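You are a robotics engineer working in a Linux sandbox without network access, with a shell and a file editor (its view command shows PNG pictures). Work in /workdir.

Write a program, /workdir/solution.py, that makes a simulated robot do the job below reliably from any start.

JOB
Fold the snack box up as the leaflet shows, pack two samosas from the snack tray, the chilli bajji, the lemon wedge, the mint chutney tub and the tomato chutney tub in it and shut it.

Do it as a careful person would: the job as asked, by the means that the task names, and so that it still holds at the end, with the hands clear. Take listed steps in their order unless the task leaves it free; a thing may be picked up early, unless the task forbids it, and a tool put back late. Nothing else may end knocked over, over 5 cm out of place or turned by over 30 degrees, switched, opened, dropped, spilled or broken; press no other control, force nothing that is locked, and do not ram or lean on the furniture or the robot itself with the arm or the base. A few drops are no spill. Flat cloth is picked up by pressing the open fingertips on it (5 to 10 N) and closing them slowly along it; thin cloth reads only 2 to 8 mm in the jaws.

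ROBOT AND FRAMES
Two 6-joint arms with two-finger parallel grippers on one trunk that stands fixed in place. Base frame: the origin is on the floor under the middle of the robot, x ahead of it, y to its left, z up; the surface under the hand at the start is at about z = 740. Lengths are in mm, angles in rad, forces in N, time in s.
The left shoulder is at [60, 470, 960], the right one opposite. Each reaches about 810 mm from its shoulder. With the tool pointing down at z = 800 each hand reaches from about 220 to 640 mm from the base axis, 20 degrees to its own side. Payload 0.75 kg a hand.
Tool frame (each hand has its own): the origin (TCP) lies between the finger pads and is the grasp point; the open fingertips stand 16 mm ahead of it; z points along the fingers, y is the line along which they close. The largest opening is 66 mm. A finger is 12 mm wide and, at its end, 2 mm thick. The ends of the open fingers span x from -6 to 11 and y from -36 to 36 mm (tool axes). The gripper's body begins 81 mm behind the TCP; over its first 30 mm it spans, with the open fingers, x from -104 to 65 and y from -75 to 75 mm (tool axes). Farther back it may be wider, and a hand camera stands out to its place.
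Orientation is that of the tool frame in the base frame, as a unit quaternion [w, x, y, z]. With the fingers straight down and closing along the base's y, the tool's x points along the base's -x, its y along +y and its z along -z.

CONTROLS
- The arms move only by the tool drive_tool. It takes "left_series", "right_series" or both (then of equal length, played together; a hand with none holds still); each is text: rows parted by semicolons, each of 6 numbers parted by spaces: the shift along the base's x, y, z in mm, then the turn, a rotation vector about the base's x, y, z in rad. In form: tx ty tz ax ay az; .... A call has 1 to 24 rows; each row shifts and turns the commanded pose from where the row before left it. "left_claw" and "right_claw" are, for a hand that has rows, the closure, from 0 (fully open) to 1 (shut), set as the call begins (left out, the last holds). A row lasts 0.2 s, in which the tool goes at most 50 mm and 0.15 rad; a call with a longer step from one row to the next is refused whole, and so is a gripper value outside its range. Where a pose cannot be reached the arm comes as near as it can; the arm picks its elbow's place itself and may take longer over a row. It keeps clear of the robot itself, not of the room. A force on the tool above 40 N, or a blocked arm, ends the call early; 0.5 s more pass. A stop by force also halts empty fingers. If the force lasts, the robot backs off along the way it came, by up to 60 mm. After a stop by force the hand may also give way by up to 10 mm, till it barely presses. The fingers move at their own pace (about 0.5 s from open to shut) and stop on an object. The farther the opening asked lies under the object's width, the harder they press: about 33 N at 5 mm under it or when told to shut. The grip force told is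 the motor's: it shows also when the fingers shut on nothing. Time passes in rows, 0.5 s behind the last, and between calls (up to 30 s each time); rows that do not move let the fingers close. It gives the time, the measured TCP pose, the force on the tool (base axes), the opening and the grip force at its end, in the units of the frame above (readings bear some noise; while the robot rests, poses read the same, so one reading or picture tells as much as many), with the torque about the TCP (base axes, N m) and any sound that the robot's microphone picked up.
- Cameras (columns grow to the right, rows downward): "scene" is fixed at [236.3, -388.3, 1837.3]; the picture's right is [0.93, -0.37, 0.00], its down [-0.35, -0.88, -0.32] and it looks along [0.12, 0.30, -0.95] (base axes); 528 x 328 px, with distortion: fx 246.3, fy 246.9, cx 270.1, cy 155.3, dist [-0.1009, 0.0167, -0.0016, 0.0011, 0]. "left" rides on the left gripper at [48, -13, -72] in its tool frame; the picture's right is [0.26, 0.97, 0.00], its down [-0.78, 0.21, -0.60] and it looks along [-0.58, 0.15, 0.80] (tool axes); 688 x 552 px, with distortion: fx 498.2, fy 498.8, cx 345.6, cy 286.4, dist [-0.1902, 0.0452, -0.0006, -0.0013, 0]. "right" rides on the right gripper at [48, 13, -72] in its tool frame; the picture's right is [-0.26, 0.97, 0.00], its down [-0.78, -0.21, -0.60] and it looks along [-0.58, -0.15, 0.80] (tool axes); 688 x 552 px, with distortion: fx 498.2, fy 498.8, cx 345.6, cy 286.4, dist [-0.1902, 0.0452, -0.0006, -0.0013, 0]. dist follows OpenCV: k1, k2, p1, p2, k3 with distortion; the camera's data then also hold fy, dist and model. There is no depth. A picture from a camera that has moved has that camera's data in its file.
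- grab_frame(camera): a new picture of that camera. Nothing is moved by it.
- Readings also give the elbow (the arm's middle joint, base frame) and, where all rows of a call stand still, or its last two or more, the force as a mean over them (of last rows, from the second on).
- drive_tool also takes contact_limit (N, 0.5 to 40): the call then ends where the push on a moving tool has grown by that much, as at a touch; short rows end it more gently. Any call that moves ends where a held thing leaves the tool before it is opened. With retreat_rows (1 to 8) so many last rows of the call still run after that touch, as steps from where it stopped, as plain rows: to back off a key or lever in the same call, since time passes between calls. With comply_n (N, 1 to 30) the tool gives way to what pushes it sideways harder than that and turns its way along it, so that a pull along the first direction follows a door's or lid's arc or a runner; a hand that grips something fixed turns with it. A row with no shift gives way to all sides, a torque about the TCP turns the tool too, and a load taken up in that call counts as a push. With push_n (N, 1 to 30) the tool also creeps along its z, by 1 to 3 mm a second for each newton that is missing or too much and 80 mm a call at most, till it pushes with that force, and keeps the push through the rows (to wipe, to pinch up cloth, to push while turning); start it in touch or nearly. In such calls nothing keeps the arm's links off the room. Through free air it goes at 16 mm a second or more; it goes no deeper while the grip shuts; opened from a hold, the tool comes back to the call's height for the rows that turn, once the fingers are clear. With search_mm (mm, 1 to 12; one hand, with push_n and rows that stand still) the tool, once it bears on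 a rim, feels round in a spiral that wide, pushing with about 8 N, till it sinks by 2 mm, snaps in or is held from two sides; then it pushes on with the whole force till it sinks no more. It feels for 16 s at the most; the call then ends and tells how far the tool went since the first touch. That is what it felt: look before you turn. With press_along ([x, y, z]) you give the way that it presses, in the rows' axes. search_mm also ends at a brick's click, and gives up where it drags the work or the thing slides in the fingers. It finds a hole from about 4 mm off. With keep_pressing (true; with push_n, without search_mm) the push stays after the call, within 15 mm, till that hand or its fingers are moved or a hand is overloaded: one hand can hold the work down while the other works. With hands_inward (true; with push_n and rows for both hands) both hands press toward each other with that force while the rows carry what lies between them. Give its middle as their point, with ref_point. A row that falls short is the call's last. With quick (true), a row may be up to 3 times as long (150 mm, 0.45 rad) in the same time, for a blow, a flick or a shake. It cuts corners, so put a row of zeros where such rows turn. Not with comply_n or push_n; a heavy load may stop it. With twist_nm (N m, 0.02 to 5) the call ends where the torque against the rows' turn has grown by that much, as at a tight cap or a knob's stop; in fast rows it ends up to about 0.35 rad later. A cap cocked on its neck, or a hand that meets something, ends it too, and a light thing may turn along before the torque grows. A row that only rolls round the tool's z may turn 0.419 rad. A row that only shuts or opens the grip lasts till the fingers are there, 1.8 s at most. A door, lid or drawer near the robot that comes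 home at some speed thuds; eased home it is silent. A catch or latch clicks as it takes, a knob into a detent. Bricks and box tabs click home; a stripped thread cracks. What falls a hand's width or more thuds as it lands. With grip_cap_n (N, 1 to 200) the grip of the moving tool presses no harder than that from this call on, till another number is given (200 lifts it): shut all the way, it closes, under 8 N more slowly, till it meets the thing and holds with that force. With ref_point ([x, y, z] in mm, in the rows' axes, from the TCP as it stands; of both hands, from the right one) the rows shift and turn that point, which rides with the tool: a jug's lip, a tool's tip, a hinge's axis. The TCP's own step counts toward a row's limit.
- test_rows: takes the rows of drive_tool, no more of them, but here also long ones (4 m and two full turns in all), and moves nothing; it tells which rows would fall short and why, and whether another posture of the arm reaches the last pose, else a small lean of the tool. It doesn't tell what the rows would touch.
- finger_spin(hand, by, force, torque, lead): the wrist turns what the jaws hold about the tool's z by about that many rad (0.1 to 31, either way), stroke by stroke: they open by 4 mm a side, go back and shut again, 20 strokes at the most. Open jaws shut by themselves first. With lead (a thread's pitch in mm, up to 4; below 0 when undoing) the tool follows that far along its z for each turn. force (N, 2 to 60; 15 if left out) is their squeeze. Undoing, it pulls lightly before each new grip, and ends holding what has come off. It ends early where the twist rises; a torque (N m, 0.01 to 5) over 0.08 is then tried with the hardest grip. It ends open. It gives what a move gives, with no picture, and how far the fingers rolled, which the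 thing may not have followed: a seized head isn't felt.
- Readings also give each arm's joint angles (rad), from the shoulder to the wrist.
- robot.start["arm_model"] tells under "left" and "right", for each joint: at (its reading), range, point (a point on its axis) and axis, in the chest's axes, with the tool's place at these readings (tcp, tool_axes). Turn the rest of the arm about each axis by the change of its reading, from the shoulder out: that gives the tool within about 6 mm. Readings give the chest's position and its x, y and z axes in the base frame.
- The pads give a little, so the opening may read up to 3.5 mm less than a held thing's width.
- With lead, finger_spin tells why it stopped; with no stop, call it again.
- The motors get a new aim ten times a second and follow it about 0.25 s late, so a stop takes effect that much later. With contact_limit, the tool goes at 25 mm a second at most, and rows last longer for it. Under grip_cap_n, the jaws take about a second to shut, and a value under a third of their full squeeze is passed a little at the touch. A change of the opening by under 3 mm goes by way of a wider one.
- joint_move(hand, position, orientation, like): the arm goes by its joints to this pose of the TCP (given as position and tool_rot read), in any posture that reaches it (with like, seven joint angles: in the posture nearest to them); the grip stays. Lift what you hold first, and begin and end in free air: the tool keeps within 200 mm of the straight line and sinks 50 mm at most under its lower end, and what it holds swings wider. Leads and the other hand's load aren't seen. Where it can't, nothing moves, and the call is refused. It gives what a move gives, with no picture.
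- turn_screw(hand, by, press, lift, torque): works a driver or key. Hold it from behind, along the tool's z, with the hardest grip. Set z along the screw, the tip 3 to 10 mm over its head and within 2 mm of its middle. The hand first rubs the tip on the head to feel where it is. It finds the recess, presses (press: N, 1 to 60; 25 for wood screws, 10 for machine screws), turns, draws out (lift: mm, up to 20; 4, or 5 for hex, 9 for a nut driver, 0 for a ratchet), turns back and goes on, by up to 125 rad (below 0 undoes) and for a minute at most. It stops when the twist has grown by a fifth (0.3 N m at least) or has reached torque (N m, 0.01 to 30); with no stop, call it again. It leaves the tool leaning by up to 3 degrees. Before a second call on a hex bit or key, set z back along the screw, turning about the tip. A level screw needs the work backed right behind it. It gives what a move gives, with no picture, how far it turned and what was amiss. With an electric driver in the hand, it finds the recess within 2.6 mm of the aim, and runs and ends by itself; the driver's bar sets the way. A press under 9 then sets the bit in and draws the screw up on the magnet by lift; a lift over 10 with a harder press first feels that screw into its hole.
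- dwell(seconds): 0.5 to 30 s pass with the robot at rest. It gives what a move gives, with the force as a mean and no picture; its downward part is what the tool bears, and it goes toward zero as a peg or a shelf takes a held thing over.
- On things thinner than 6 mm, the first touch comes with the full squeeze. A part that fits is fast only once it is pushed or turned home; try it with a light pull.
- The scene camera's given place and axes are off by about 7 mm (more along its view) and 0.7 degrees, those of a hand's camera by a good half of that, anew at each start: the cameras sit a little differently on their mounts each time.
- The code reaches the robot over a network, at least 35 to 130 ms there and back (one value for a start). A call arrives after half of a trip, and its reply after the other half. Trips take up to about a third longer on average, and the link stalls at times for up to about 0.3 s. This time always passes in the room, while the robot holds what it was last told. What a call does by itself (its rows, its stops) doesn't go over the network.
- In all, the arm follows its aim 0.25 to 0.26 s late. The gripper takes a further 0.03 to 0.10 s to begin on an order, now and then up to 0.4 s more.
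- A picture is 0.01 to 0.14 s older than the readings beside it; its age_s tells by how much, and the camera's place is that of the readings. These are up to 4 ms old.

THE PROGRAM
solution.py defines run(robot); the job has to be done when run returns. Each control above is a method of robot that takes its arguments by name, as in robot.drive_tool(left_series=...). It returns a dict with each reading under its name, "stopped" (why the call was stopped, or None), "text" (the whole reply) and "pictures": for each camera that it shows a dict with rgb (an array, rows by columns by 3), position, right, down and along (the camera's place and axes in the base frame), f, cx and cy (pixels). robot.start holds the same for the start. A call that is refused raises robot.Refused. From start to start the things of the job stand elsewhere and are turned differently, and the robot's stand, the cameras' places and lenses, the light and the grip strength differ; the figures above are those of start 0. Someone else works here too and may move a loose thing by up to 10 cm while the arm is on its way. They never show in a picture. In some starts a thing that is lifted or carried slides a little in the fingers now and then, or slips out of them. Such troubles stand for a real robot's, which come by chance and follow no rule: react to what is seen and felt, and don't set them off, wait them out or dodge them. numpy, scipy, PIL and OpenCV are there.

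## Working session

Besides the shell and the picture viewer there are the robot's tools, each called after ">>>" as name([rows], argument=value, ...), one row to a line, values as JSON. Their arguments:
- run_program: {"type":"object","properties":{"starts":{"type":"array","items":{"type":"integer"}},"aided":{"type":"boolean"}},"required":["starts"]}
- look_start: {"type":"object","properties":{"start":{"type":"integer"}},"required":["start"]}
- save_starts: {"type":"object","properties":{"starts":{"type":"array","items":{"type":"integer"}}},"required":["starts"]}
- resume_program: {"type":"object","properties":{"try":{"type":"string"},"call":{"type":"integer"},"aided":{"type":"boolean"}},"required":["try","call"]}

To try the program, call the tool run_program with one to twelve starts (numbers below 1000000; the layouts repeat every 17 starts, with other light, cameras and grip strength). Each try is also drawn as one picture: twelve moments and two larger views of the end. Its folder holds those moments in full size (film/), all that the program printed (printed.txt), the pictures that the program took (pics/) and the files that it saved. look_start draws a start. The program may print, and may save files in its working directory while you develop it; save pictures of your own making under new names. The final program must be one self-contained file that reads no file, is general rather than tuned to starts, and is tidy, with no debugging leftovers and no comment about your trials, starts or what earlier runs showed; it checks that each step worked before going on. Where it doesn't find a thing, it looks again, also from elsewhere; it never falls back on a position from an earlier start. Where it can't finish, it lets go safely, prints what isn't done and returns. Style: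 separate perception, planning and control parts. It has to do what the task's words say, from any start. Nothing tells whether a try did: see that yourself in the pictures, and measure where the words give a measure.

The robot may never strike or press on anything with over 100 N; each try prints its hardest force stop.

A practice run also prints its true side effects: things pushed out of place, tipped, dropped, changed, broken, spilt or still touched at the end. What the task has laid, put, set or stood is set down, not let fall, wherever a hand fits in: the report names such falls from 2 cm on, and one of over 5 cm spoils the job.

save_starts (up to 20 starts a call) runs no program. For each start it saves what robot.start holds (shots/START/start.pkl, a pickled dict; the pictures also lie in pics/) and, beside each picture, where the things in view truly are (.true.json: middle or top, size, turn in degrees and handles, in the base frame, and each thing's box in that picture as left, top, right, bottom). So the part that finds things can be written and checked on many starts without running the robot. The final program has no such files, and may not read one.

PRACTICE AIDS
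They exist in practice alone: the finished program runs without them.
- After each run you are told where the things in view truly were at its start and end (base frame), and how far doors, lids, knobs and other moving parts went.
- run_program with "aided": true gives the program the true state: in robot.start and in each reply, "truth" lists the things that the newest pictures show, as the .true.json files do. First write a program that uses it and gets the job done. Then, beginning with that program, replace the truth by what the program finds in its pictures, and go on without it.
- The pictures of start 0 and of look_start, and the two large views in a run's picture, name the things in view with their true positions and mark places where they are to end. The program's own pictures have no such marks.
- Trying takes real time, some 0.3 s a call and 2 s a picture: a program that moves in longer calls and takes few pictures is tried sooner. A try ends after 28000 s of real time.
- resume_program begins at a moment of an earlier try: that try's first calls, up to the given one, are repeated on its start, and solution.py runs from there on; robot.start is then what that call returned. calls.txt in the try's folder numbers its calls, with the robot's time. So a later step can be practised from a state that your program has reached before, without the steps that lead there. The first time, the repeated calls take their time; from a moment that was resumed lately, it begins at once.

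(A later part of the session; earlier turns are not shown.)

View /workdir/v/a.png

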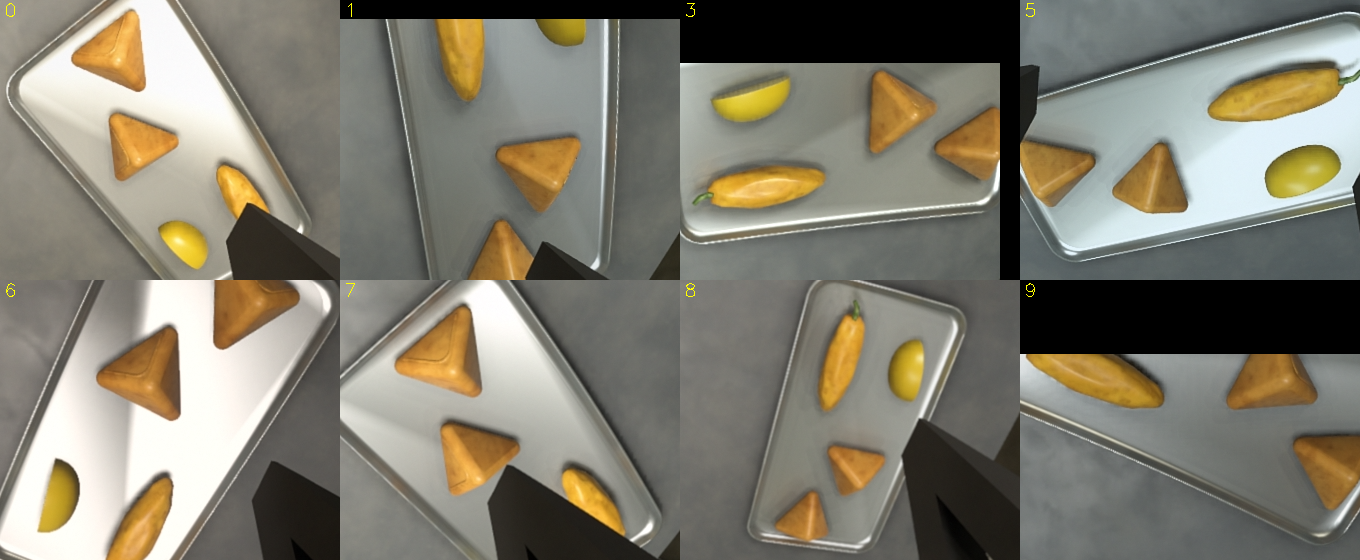

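```bash
cd /workdir; ls; wc -l src/* dev/*; cat src/a_geometry.py
```

```text
dev
pics
runs
shots
solution.py
src
start0
v
    311 src/a_geometry.py
    379 src/b_perception.py
    180 src/c_control.py
    221 src/d_planning.py
    251 src/e_job.py
      0 dev/__pycache__
     37 dev/armerr.pkl
     14 dev/c1.py
      6 dev/c2.py
     28 dev/cam.py
      1 dev/dry.sh
     25 dev/e1.py
     24 dev/e2.py
     24 dev/exp.py
     17 dev/f1.py
     12 dev/f2.py
     63 dev/f3.py
     10 dev/g1.py
     14 dev/id1.py
     21 dev/id2.py
     23 dev/id3.py
     10 dev/id4.py
     40 dev/kin.py
      1 dev/l2.sh
      3 dev/last.sh
      1 dev/lg.sh
     90 dev/lib.py
     44 dev/mounts.pkl
     65 dev/o1.py
     20 dev/piv.py
     16 dev/r1.py
     12 dev/sh.py
     14 dev/t1.py
     16 dev/top.py
     18 dev/w1.py
   2011 total
"""Fold a roll-end snack box, pack it and shut it with two soft arms.

The file has five parts: geometry (arms, cameras, the box), perception, control,
planning (poses and paths) and the job itself.  Lengths are in mm, angles in rad
unless a name or a comment says degrees.
"""
from itertools import product

import cv2
import numpy as np
from scipy.ndimage import map_coordinates
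from scipy.spatial import ConvexHull
from scipy.spatial.transform import Rotation

# ======================================================================================
# Geometry
# ======================================================================================

HANDS = ("left", "right")
SIDE = {"left": -1, "right": 1}
OTHER = {"left": "right", "right": "left"}
TABLE_Z = 740.0
EX, EY, EZ = np.eye(3)
rad = np.radians


class Trouble(Exception):
    """A step that could not be done."""


def vec(*values):
    return np.array(values, float)


def unit(v):
    return np.asarray(v, float) / np.linalg.norm(v)


def wrap(angle):
    return (angle + np.pi) % (2 * np.pi) - np.pi


def rot_y(a):
    c, s = np.cos(a), np.sin(a)
    return np.array([[c, 0, s], [0, 1.0, 0], [-s, 0, c]])


def rot_z(a):
    c, s = np.cos(a), np.sin(a)
    return np.array([[c, -s, 0], [s, c, 0], [0, 0, 1.0]])


def rot(rotvec):
    return cv2.Rodrigues(np.asarray(rotvec, float))[0]


def rotvec(R):
    return Rotation.from_matrix(R).as_rotvec()


def frame(R=None, p=(0, 0, 0)):
    T = np.eye(4)
    if R is not None:
        T[:3, :3] = R
    T[:3, 3] = p
    return T


def inverse(T):
    return frame(T[:3, :3].T, -T[:3, :3].T @ T[:3, 3])


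def apply(T, points):
    return np.asarray(points, float) @ T[:3, :3].T + T[:3, 3]


def turned_about(point, turn):
    R = rot(turn)
    return frame(R, point - R @ point)


def step_between(A, B):
    """Shift and rotation vector, in base axes, that take pose A to pose B."""
    return B[:3, 3] - A[:3, 3], rotvec(B[:3, :3] @ A[:3, :3].T)


def blend(A, B, u):
    shift, turn = step_between(A, B)
    return frame(rot(turn * u) @ A[:3, :3], A[:3, 3] + shift * u)


# ---- arms ----------------------------------------------------------------------------

UPPER_ARM = vec(60, 0, 300)
FOREARM = 300.0
WRIST_TO_TCP = 200.0
OPEN = 66.0                     # largest opening of the jaws
TIP = vec(3.5, 0, 16)           # the middle between the fingertips, in the tool frame


def shoulder(hand):
    return vec(60, -470 * SIDE[hand], 960)


def arm_chain(hand, q):
    """Tool pose, and a point and the axis of each of the six joints."""
    s = SIDE[hand]
    waist = rot_z(s * q[0])
    upper = waist @ rot_y(q[1])
    fore = upper @ rot_y(q[2])
    rolled = fore @ rot_z(s * q[3])
    pitched = rolled @ rot_y(q[4])
    R = pitched @ rot_z(s * q[5])
    top = shoulder(hand)
    elbow = top + upper @ UPPER_ARM
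    wrist = elbow + fore[:, 2] * FOREARM
    points = np.array([top, top, elbow, wrist, wrist, wrist])
    axes = np.array([s * EZ, waist[:, 1], waist[:, 1], s * fore[:, 2], rolled[:, 1],
                     s * pitched[:, 2]])
    return frame(R, wrist + R[:, 2] * WRIST_TO_TCP), points, axes


def forward(hand, q):
    return arm_chain(hand, q)[0]


def joints_for(hand, T):
    """Joint angles for a tool pose (elbow up, wrist not flipped), or None out of reach."""
    s = SIDE[hand]
    wrist = T[:3, 3] - WRIST_TO_TCP * T[:3, 2] - shoulder(hand)
    heading, out = np.arctan2(wrist[1], wrist[0]), np.hypot(wrist[0], wrist[1])
    upper, skew = np.linalg.norm(UPPER_ARM), np.arctan2(UPPER_ARM[0], UPPER_ARM[2])
    c = (wrist @ wrist - upper ** 2 - FOREARM ** 2) / (2 * upper * FOREARM)
    if abs(c) > 1:
        return None
    bend = np.arccos(c)
    lift = np.arctan2(out, wrist[2]) - np.arctan2(FOREARM * np.sin(bend), upper + FOREARM * c)
    M = (rot_z(heading) @ rot_y(lift + bend)).T @ T[:3, :3]
    return vec(s * heading, lift - skew, bend + skew, s * np.arctan2(M[1, 2], M[0, 2]),
               np.arccos(np.clip(M[2, 2], -1, 1)), s * np.arctan2(M[2, 1], -M[2, 0]))


# ---- hands ---------------------------------------------------------------------------

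def block(x, y, z):
    return np.array([(a, b, c) for a in x for b in y for c in z], float)


FINGER = vec((8.7, 0, 16), (8.7, 2, 16), (-1, 0, 16), (-1, 2, 16), (17, 4, -24), (17, 19.5, -24),
             (-21, 5.5, -40), (-21, 26, -40), (-30, 8, -62), (15, 30, -48))
CARRIAGE = block((-25, 25), (6, 32), (-72, -46))
PALM = [block((-19, 19), (-75, 75), (-95, -72)), block((-37, 31), (-40, 40), (-95, -72)),
        block((-65, 20), (-22, 22), (-135, -95)), block((-116, -65), (-24, 24), (-135, -93)),
        block((20, 65), (-24, 24), (-92, -66)), block((-32, 32), (-32, 32), (-225, -130))]
HULLS = [ConvexHull(piece).equations for piece in [FINGER, CARRIAGE] + PALM]
Q_LOW = vec(-3.0, -1.75, 0.14, -2.9, 0.25, -3.0)
Q_HIGH = vec(3.0, 1.17, 3.0, 2.9, 2.1, 3.0)


def hand_corners(opening):
    jaw = np.vstack([FINGER, CARRIAGE]) + [0, opening / 2, 0]
    return np.vstack([jaw, jaw * [1, -1, 1]] + PALM)


def hand_distances(T, opening, points):
    """Distances, a little short near corners, from points to the fingers and to the rest."""
    local = apply(inverse(T), points)
    jaw = np.c_[local[:, 0], abs(local[:, 1]) - opening / 2, local[:, 2]]
    gaps = [((jaw if i < 2 else local) @ hull[:, :3].T + hull[:, 3]).max(1)
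            for i, hull in enumerate(HULLS)]
    return gaps[0], np.min(gaps[1:], 0)


def body_clearance(T, opening):
    """How far the hand stays from the space that the robot keeps free round its own base."""
    corners = apply(T, hand_corners(opening))
    return np.maximum(corners[:, 0] - 185, corners[:, 2] - 828).min()


# ---- cameras -------------------------------------------------------------------------

class Lens:
    def __init__(self, picture):
        self.focal = vec(picture["f"], picture.get("fy", picture["f"]))
        self.centre = vec(picture["cx"], picture["cy"])
        self.dist = np.asarray(picture.get("dist", np.zeros(5)), float)
        self.size = vec(*picture["rgb"].shape[1::-1])
        self.field = np.linalg.norm(self.rays([[0, 0], self.size])[:, :2], axis=1).max()

    def pixels(self, Q):
        """Pixels of points given in the camera's frame."""
        depth = np.maximum(Q[..., 2], 1e-3)
        x, y = Q[..., 0] / depth, Q[..., 1] / depth
        k1, k2, p1, p2, k3 = self.dist
        r2 = np.minimum(x * x + y * y, 2.5)
        scale = 1 + r2 * (k1 + r2 * (k2 + r2 * k3))
        u = x * scale + 2 * p1 * x * y + p2 * (r2 + 2 * x * x)
        v = y * scale + 2 * p2 * x * y + p1 * (r2 + 2 * y * y)
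        return np.stack([u, v], -1) * self.focal + self.centre

    def rays(self, pixels):
        K = np.array([[self.focal[0], 0, self.centre[0]], [0, self.focal[1], self.centre[1]],
                      [0, 0, 1]])
        flat = cv2.undistortPointsIter(np.asarray(pixels, float).reshape(-1, 1, 2), K, self.dist,
                                       None, None, (cv2.TERM_CRITERIA_COUNT, 15, 0))[:, 0]
        return np.c_[flat, np.ones(len(flat))]

    def shows(self, Q, margin=4):
        uv = self.pixels(Q)
        return ((Q[..., 2] > 10) & (np.hypot(Q[..., 0], Q[..., 1]) < self.field * Q[..., 2])
                & (uv > margin).all(-1) & (uv < self.size - 1 - margin).all(-1))


def given_camera_pose(picture):
    u, _, v = np.linalg.svd(np.array([picture["right"], picture["down"], picture["along"]]).T)
    return frame(u @ v, picture["position"])


# ---- the box -------------------------------------------------------------------------
# Box frame: origin on the table under the middle of the floor panel, x toward the front
# (the double wall), z up.  A name ending in + or - is the panel on that side in y.

CARD = 2.9
HALF = 96.6                     # from the middle of the floor to its creases
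WALL = 48.2


class Panel:
    """A flat piece of the blank; its outline begins and ends at its crease."""

    def __init__(self, parent, outline, creased=()):
        self.parent = parent
        self.outline = np.array(outline, float)
        self.creased = creased          # outline segments that carry another panel
        a, b = self.outline[0], self.outline[-1]
        self.pivot = np.r_[(a + b) / 2, CARD / 2]
        along = np.r_[unit(b - a), 0]
        out = np.cross(EZ, along)
        self.out = out * np.sign(out[:2] @ (self.outline.mean(0) - a))
        self.axis = np.cross(self.out, EZ)


def _both_halves(half):
    return list(half) + [(x, -y) for x, y in reversed(half)]


def _blank():
    panels = {
        "floor": Panel(None, _both_halves([(-HALF, HALF), (HALF, HALF)]), (0, 1, 2)),
        "front": Panel("floor", _both_halves([(HALF, HALF), (144.6, HALF)]), (1,)),
        "top": Panel("front", _both_halves([(144.6, 94), (151.5, 94)]), (1,)),
        "inner": Panel("top", _both_halves([(151.5, 94), (195.4, 91.1), (195.4, 69),
                                            (198.3, 67.5), (198.3, 36.5), (195.4, 35)])),
        "back": Panel("floor", _both_halves([(-HALF, HALF), (-144.8, HALF)]), (1,)),
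        "lid": Panel("back", _both_halves([(-144.8, 92.1), (-327.9, 92.1)]), (0, 1, 2)),
        "flap": Panel("lid", _both_halves([(-327.9, 87), (-366.9, 75.4)])),
    }
    for sign, s in (("+", 1), ("-", -1)):
        def mirrored(points):
            return [(x, s * y) for x, y in points]
        panels["side" + sign] = Panel("floor", mirrored(
            [(93.3, HALF), (93.3, 144.9), (-93.3, 144.9), (-93.3, HALF)]), (0, 2))
        panels["front ear" + sign] = Panel("side" + sign, mirrored(
            [(93.3, 98.5), (151.2, 98.5), (151.2, 133), (131.3, 142.9), (93.3, 142.9)]))
        panels["back ear" + sign] = Panel("side" + sign, mirrored(
            [(-93.3, 99), (-150.3, 99), (-150.3, 132.8), (-130, 142.9), (-93.3, 142.9)]))
        panels["wing" + sign] = Panel("lid", mirrored(
            [(-151.5, 92.1), (-153.2, 98.2), (-158.8, 107.3), (-168, 116), (-180, 123.6),
             (-195.3, 132), (-305.7, 132), (-321.1, 92.1)]))
    return panels


PANELS = _blank()
CREASES = [name for name in PANELS if name != "floor"]
SLOTS = [np.array([(85.7, 34 * s), (90.2, 34 * s), (90.2, 70 * s), (85.7, 70 * s)])
         for s in (1, -1)]


def panel_frames(base, angles):
    """For each panel, the transform from its flat place in the box frame to where it is."""
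    frames = {"floor": base}
    for name in CREASES:
        panel = PANELS[name]
        frames[name] = frames[panel.parent] @ turned_about(panel.pivot,
                                                           panel.axis * angles.get(name, 0.0))
    return frames


def lineage(name):
    return [] if name == "floor" else [name] + lineage(PANELS[name].parent)


def inside_polygon(points, polygon):
    a, b = polygon, np.roll(polygon, -1, 0)
    x, y = points[:, :1], points[:, 1:2]
    rise = np.where(b[:, 1] == a[:, 1], 1e-9, b[:, 1] - a[:, 1])
    cross = a[:, 0] + (y - a[:, 1]) * (b[:, 0] - a[:, 0]) / rise
    return (((a[:, 1] > y) != (b[:, 1] > y)) & (x < cross)).sum(1) % 2 == 1


def ray_hits(frames, origin, directions):
    """Distances, in units of each direction, to every panel (inf where it is missed)."""
    hits = np.full((len(frames), len(directions)), np.inf)
    for i, (name, T) in enumerate(frames.items()):
        start = apply(inverse(T), origin)
        d = directions @ T[:3, :3]
        face = CARD if start[2] > CARD / 2 else 0.0
        t = (face - start[2]) / np.where(abs(d[:, 2]) < 1e-9, 1e-9, d[:, 2])
        ok = (t > 0) & inside_polygon(start[:2] + d[:, :2] * t[:, None], PANELS[name].outline)
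        hits[i, ok] = t[ok]
    return hitswc: dev/__pycache__: Is a directory
```

```bash
cd /workdir; cat src/b_perception.py
```

```text
# ======================================================================================
# Perception
# ======================================================================================

class View:
    """One picture, with the maps that the fits use."""

    def __init__(self, camera, picture, q=None, opening=OPEN):
        self.camera, self.q, self.opening = camera, q, opening
        self.lens = Lens(picture)
        self.rgb = np.asarray(picture["rgb"])
        smooth = cv2.GaussianBlur(self.rgb.astype(np.float32), (0, 0), 0.8)
        self.smooth = smooth
        self.tan = np.log((smooth[..., 0] + 25) / (smooth[..., 2] + 25))
        self.light = np.log(smooth.mean(2) + 25)
        size = 3 if camera == "scene" else 9
        dark = (smooth.max(2) < 62) & (self.tan < 0.3)
        dark = cv2.morphologyEx(dark.astype(np.uint8), cv2.MORPH_OPEN, np.ones((size, size)))
        self.hidden = cv2.dilate(dark, np.ones((size + 2, size + 2)))


def sample(image, pixels, order=1):
    return map_coordinates(image, [pixels[..., 1], pixels[..., 0]], order=order, mode="nearest")


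def strongest_steps(response, count):
    """Sub-pixel places (from the middle) and heights of the highest peaks in each row."""
    middle = response[:, 1:-1]
    peaks = np.where((middle >= response[:, :-2]) & (middle > response[:, 2:]), middle, 0)
    best = np.argsort(-peaks, axis=1)[:, :count]
    a, b, c = (np.take_along_axis(response, best + k, 1) for k in (0, 1, 2))
    place = best + 1 - response.shape[1] // 2 + np.clip(
        0.5 * (a - c) / np.minimum(a - 2 * b + c, -1e-9), -0.5, 0.5)
    return place, np.take_along_axis(peaks, best, 1)


def nominal_mount(hand):
    s = SIDE[hand]
    along = unit([-0.5775, -0.153 * s, 0.802])
    right = vec(-0.256 * s, 0.9667, 0)
    right = unit(right - along * (along @ right))
    return frame(np.array([right, np.cross(along, right), along]).T, [48.4, 12.8 * s, -72.3])


def finger_edges(opening):
    """Points on the fingers' outlines (tool frame), directions along them and into them."""
    points, along, into = [], [], []
    for s in (-1, 1):
        def at(x, y, z):
            return vec(x, s * (opening / 2 + y), z)
        for a, b, first, last in ((at(-1.05, 0, 16), at(-21.15, 5.5, -40), 0.1, 0.9),
                                  (at(8.7, 2, 16), at(16.05, 17.5, -20), 0.06, 0.75),
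                                  (at(8.7, 0, 16), at(-1.05, 0, 16), 0.2, 0.8)):
            for u in np.linspace(first, last, 10):
                p = a + u * (b - a)
                points.append(p)
                along.append(unit(b - a))
                into.append(at(2, 2 + 0.15 * (16 - p[2]), p[2] - 6) - p)
    return np.array(points), np.array(along), np.array(into)


def outline_samples(spacing):
    """Points along the cut edges of the blank: panel, flat place, outward direction, weight."""
    rows = []
    shapes = [(name, p.outline, [i for i in range(len(p.outline) - 1) if i not in p.creased], 1)
              for name, p in PANELS.items()] + [("floor", slot, range(4), -1) for slot in SLOTS]
    for name, outline, segments, solid in shapes:
        for i in segments:
            a, b = outline[i], outline[(i + 1) % len(outline)]
            length = np.linalg.norm(b - a)
            if length < 8:
                continue
            out = vec(b[1] - a[1], a[0] - b[0]) / length
            if inside_polygon(((a + b) / 2 + out * 0.5)[None], outline)[0] == (solid > 0):
                out = -out
            count = max(2, int(length / spacing))
            for u in np.linspace(2.5 / length, 1 - 2.5 / length, count):
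                rows.append((name, a + u * (b - a), out, min(1.0, 4 / count)))
    names, places, outs, weights = zip(*rows)
    return np.array(names), np.array(places), np.array(outs), np.array(weights)


EDGE_PANEL, EDGE_PLACE, EDGE_OUT, EDGE_WEIGHT = outline_samples(6.0)


class World:
    """A Kalman filter over the box, its creases, the arms' errors and the cameras' mounts."""

    LOCAL = vec(0.8, 0.8, 0.8, 0.003, 0.003, 0.003)     # what the arm model leaves unexplained

    def __init__(self, scene_picture):
        spreads = {"box": [300, 300, 3], "scene": [7, 7, 10, 0.012, 0.012, 0.012]}
        for hand in HANDS:
            spreads[hand, "joints"] = rad([1, 1, 1, 2.5, 2.5, 3])
            spreads[hand, "stand"] = [1.5, 1.5, 1.2, 0.002, 0.002, 0.002]
            spreads[hand, "local"] = self.LOCAL
            spreads[hand, "mount"] = [3.5, 3.5, 3.5, 0.005, 0.005, 0.005]
        spreads.update({name: [1e-4] for name in CREASES})
        self.at, first = {}, 0
        for key, spread in spreads.items():
            self.at[key] = slice(first, first + len(spread))
            first += len(spread)
        self.x = np.zeros(first)
        self.P = np.diag(np.concatenate(list(spreads.values())) ** 2)
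        self.scene = given_camera_pose(scene_picture)
        self.last_seen_from = {}

    # ---- what the state says ---------------------------------------------------------

    def _nudge(self, key):
        v = self.x[self.at[key]]
        return frame(rot(v[3:]), v[:3])

    def _stand(self, hand):
        middle = frame(p=(420, 0, TABLE_Z))
        return middle @ self._nudge((hand, "stand")) @ inverse(middle)

    def box(self):
        x, y, yaw = self.x[self.at["box"]]
        return frame(rot_z(yaw), (x, y, TABLE_Z))

    def angle(self, name):
        return self.x[self.at[name]][0]

    def angles(self):
        return {name: self.angle(name) for name in CREASES}

    def frames(self):
        return panel_frames(self.box(), self.angles())

    def spread(self, key):
        return np.sqrt(np.diag(self.P)[self.at[key]])

    def tool(self, hand, q):
        """Where the tool truly is when the joints read q."""
        return (self._stand(hand) @ forward(hand, q + self.x[self.at[hand, "joints"]])
                @ self._nudge((hand, "local")))

    def readings_for(self, hand, T):
        """What the joints read when the tool truly is at T (None out of reach)."""
        q = joints_for(hand, inverse(self._stand(hand)) @ T @ inverse(self._nudge((hand, "local"))))
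        return None if q is None else q - self.x[self.at[hand, "joints"]]

    def mount(self, hand):
        v, nominal = self.x[self.at[hand, "mount"]], nominal_mount(hand)
        return frame(rot(v[3:]) @ nominal[:3, :3], nominal[:3, 3] + v[:3])

    def camera(self, view):
        if view.camera == "scene":
            v = self.x[self.at["scene"]]
            return frame(rot(v[3:]) @ self.scene[:3, :3], self.scene[:3, 3] + v[:3])
        return self.tool(view.camera, view.q) @ self.mount(view.camera)

    # ---- changes that the robot knows of ---------------------------------------------

    def assume(self, key, value, spread):
        at = self.at[key]
        self.x[at] = value
        self.P[at, :] = 0
        self.P[:, at] = 0
        self.P[at, at] = np.diag(np.atleast_1d(spread) ** 2.0)

    def loosen(self, key, spread):
        self.P[self.at[key], self.at[key]] += np.diag(np.atleast_1d(spread) ** 2.0)

    def _arm_moved(self, view):
        T, before = forward(view.camera, view.q), self.last_seen_from.get(view.camera)
        self.last_seen_from[view.camera] = T
        if before is not None:
            shift, turn = step_between(before, T)
            keep = 0.95 * np.exp(-np.linalg.norm(shift) / 200 - np.linalg.norm(turn))
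            at = self.at[view.camera, "local"]
            self.x[at] *= keep
            self.P[at, :] *= keep
            self.P[:, at] *= keep
            self.loosen((view.camera, "local"), self.LOCAL * np.sqrt(1 - keep ** 2))

    # ---- derivatives -----------------------------------------------------------------

    def _camera_jacobian(self, view, points, gradient):
        """Change of gradient . (point as the camera sees it) with each state."""
        J = np.zeros((len(points), len(self.x)))

        def rigid(key, centre, axes):
            J[:, self.at[key]] = -np.c_[gradient @ axes, np.cross(points - centre, gradient) @ axes]

        eye = self.camera(view)[:3, 3]
        if view.camera == "scene":
            rigid("scene", eye, np.eye(3))
            return J
        hand = view.camera
        tool, joints, axes = arm_chain(hand, view.q + self.x[self.at[hand, "joints"]])
        rigid((hand, "stand"), vec(420, 0, TABLE_Z), np.eye(3))
        rigid((hand, "local"), tool[:3, 3], tool[:3, :3])
        rigid((hand, "mount"), eye, tool[:3, :3])
        J[:, self.at[hand, "joints"]] = -np.array(
            [np.cross(points - p, gradient) @ a for p, a in zip(joints, axes)]).T
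        return J

    def _box_jacobian(self, frames, panels, points, gradient):
        J = np.zeros((len(points), len(self.x)))
        J[:, self.at["box"]] = np.c_[gradient[:, :2],
                                     np.cross(points - frames["floor"][:3, 3], gradient)[:, 2]]
        for name in set(panels):
            rows = panels == name
            for crease in lineage(name):
                T, panel = frames[crease], PANELS[crease]
                J[rows, self.at[crease].start] = (
                    np.cross(points[rows] - apply(T, panel.pivot), gradient[rows])
                    @ (T[:3, :3] @ panel.axis))
        return J

    # ---- fitting edges ---------------------------------------------------------------

    def _fit(self, measure, widest):
        """Iterated update from edge searches; gives the last search and which points agree."""
        x0, P0 = self.x.copy(), self.P.copy()
        found = None
        for reach in [r for r in (60, 40, 26, 16, 10, 6, 4) if r <= widest]:
            found = measure(P0, reach)
            if found is None:
                self.x = x0
                return None, None
            J, places, heights, noise, weight = (found[k] for k in
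                                                 ("J", "places", "heights", "noise", "weight"))
            start = self.x.copy()
            for tolerance in (reach / 2, reach / 4, reach / 6):
                miss = places - (J @ (self.x - start))[:, None]
                scale = np.maximum(noise, tolerance)[:, None]
                belief = heights / (1 + (miss / scale) ** 2)
                pick = belief.argmax(1)[:, None]
                w = weight * np.take_along_axis(belief, pick, 1)[:, 0] / scale[:, 0] ** 2
                target = np.take_along_axis(places, pick, 1)[:, 0] + J @ (start - x0)
                P = np.linalg.solve(np.eye(len(x0)) + P0 @ (J.T * w) @ J, P0)
                self.x = x0 + P @ (J.T @ (w * target))
        self.P = (P + P.T) / 2
        miss = abs(places - (J @ (self.x - start))[:, None])
        return found, ((miss < 2 * noise[:, None]) & (heights > 0.3)).any(1)

    @staticmethod
    def _across(view, Q, along, outward):
        """Pixels of edge points (camera frame), outward normals and their gradients."""
        uv = view.lens.pixels(Q)
        tangent = view.lens.pixels(Q + 0.3 * along) - uv
        normal = np.c_[-tangent[:, 1], tangent[:, 0]]
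        normal /= np.maximum(np.linalg.norm(normal, axis=1, keepdims=True), 1e-9)
        side = (normal * (view.lens.pixels(Q + 0.3 * outward) - uv)).sum(1)
        normal *= np.where(side < 0, -1, 1)[:, None]
        gradient = np.array([((view.lens.pixels(Q + 0.1 * e) - uv) * normal).sum(1) / 0.1
                             for e in np.eye(3)]).T
        return uv, normal, gradient

    def see_fingers(self, view):
        """Find the camera's place on the hand from the fingers' outlines; gives the share seen."""
        hand = view.camera
        points, along, into = finger_edges(view.opening)

        def measure(_, reach):
            C = self.mount(hand)
            R = C[:3, :3]
            uv, normal, gradient = self._across(view, apply(inverse(C), points), along @ R, -into @ R)
            line = uv[:, None] + np.arange(-reach, reach + 1)[None, :, None] * normal[:, None]
            profile = sample(view.light, line)
            darkest = np.percentile(sample(view.light, uv - 0.0 * normal), 10)
            response = np.gradient(profile, axis=1) * (np.roll(profile, 3, 1) < darkest + 0.7)
            places, heights = strongest_steps(response, 3)
            gradient = gradient @ R.T
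            J = np.zeros((len(points), len(self.x)))
            J[:, self.at[hand, "mount"]] = -np.c_[gradient, np.cross(points - C[:3, 3], gradient)]
            return dict(J=J, places=places, heights=np.clip(heights / 0.1 - 0.3, 0, 1),
                        noise=np.full(len(points), 0.6), weight=np.full(len(points), 0.3))

        _, agree = self._fit(measure, 60)
        return agree.mean()

    def _own_fingers(self, view):
        """Mask of the part of a hand's picture that its own fingers cover."""
        mask = np.zeros(view.light.shape, np.uint8)
        to_camera = inverse(self.mount(view.camera))
        for s in (-1, 1):
            corners = FINGER * [1, s, 1] + [0, s * view.opening / 2, 0]
            pairs = (corners[:, None] + corners[None]).reshape(-1, 3) / 2
            uv = view.lens.pixels(apply(to_camera, pairs))
            cv2.fillConvexPoly(mask, cv2.convexHull(np.clip(uv, -2000, 2000).astype(np.int32)), 1)
        return cv2.dilate(mask, np.ones((9, 9)))

    def _box_edges(self, view, frames):
        """The cut edges that this view should show, each on the face turned to the camera."""
        C = self.camera(view)
        eye = C[:3, 3]
        points, outward, along = (np.zeros((len(EDGE_PANEL), 3)) for _ in range(3))
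        facing = np.zeros(len(EDGE_PANEL))
        for name, T in frames.items():
            rows = EDGE_PANEL == name
            count = rows.sum()
            height = apply(inverse(T), eye)[2] - CARD / 2
            points[rows] = apply(T, np.c_[EDGE_PLACE[rows], np.full(count, CARD * (height > 0))])
            outward[rows] = np.c_[EDGE_OUT[rows], np.zeros(count)] @ T[:3, :3].T
            along[rows] = np.cross(T[:3, 2], outward[rows])
            facing[rows] = abs(height) / np.linalg.norm(points[rows] - eye, axis=1)
        Q = apply(inverse(C), points)
        ok = view.lens.shows(Q) & (facing > 0.12)
        ok[ok] = ray_hits(frames, eye, (points - 0.3 * outward - eye)[ok]).min(0) > 1 - 2 / Q[ok, 2]
        R = C[:3, :3]
        uv, normal, gradient = self._across(view, Q[ok], along[ok] @ R, outward[ok] @ R)
        if not ok.any():
            return None
        beyond = view.lens.rays(uv + normal * (3 * view.lens.focal[0] / Q[ok, 2:] + 1)) @ R.T
        on_card = np.isfinite(ray_hits(frames, eye, beyond).min(0))
        return dict(panels=EDGE_PANEL[ok], points=points[ok], uv=uv, normal=normal,
                    gradient=gradient @ R.T, on_card=on_card, weight=EDGE_WEIGHT[ok],
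                    depth=Q[ok, 2])

    def see_box(self, view):
        """Update from one picture; gives, for each panel, the edge points sought and found."""
        hidden = view.hidden
        if view.camera != "scene":
            self._arm_moved(view)
            hidden = hidden | self._own_fingers(view)

        def measure(P0, reach):
            frames = self.frames()
            e = self._box_edges(view, frames)
            if e is None:
                return None
            J = (self._camera_jacobian(view, e["points"], e["gradient"])
                 + self._box_jacobian(frames, e["panels"], e["points"], e["gradient"]))
            offsets = np.arange(-reach, reach + 1)
            line = e["uv"][:, None] + offsets[None, :, None] * e["normal"][:, None]
            free = (sample(hidden, line, 0) == 0) & (line > 1).all(2) & (line < view.lens.size - 2).all(2)
            tan_drop = -np.gradient(sample(view.tan, line), axis=1) / 0.06
            light_step = abs(np.gradient(sample(view.light, line), axis=1)) / 0.05
            response = np.where(e["on_card"][:, None], light_step * (reach <= 6), tan_drop)
            expected = np.sqrt(((J @ P0) * J).sum(1))
            response *= free & (abs(offsets) <= 3.5 * expected[:, None] + 4)
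            places, heights = strongest_steps(response, 3)
            noise = np.hypot(0.4, np.where(e["on_card"], 0.8, 0.4) * view.lens.focal[0] / e["depth"])
            clear = free[:, max(0, reach - 3):reach + 4].all(1)
            e.update(J=J, places=places, heights=np.clip(heights - 0.4, 0, 1), noise=noise,
                     weight=e["weight"] * np.where(e["on_card"], 0.3, 1), clear=clear)
            return e

        found, agree = self._fit(measure, 10 if view.camera == "scene" else 60)
        view.edges, view.agree = found, agree
        if found is None:
            return {}
        sought = found["clear"] & ~found["on_card"]
        return {name: (int((sought & (found["panels"] == name)).sum()),
                       int((sought & agree & (found["panels"] == name)).sum()))
                for name in PANELS}


def find_blank(world, view):
    """Coarse place (x, y, yaw) of the flat blank in the scene picture, and how well it fits."""
    cell = 5.0
    X, Y = np.meshgrid(np.arange(-250, 1150, cell), np.arange(-900, 900, cell))
    Q = apply(inverse(world.camera(view)), np.stack([X, Y, np.full(X.shape, TABLE_Z + CARD)], -1))
    uv = view.lens.pixels(Q)
    seen = view.lens.shows(Q, 1) & (sample(view.hidden, uv, 0) == 0)
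    tan = sample(view.tan, uv)
    near = seen & (abs(X - 450) < 220) & (abs(Y) < 420)
    low, high = np.percentile(tan[near], [15, 92])
    evidence = (np.clip((tan - (low + high) / 2) / (high - low) * 4, -1, 1) * seen).astype(np.float32)
    best, half = (-np.inf, None), 84
    for yaw in rad(np.arange(0, 360, 3)):
        shape = np.zeros((2 * half + 1,) * 2, np.uint8)
        for panel in PANELS.values():
            corners = panel.outline @ rot_z(yaw)[:2, :2].T / cell + half
            cv2.fillPoly(shape, [np.round(corners * 16).astype(np.int32)], 1, shift=4)
        ring = cv2.dilate(shape, np.ones((9, 9))) - shape
        rim = shape - cv2.erode(shape, np.ones((9, 9)))
        template = (0.3 * shape + rim - 1.3 * ring).astype(np.float32)
        score = cv2.matchTemplate(evidence, template / abs(template).sum(), cv2.TM_CCORR)
        row, col = np.unravel_index(score.argmax(), score.shape)
        if score[row, col] > best[0]:
            best = score[row, col], vec(X[0, col + half], Y[row + half, 0], wrap(yaw))
    return best[1], best[0]
```

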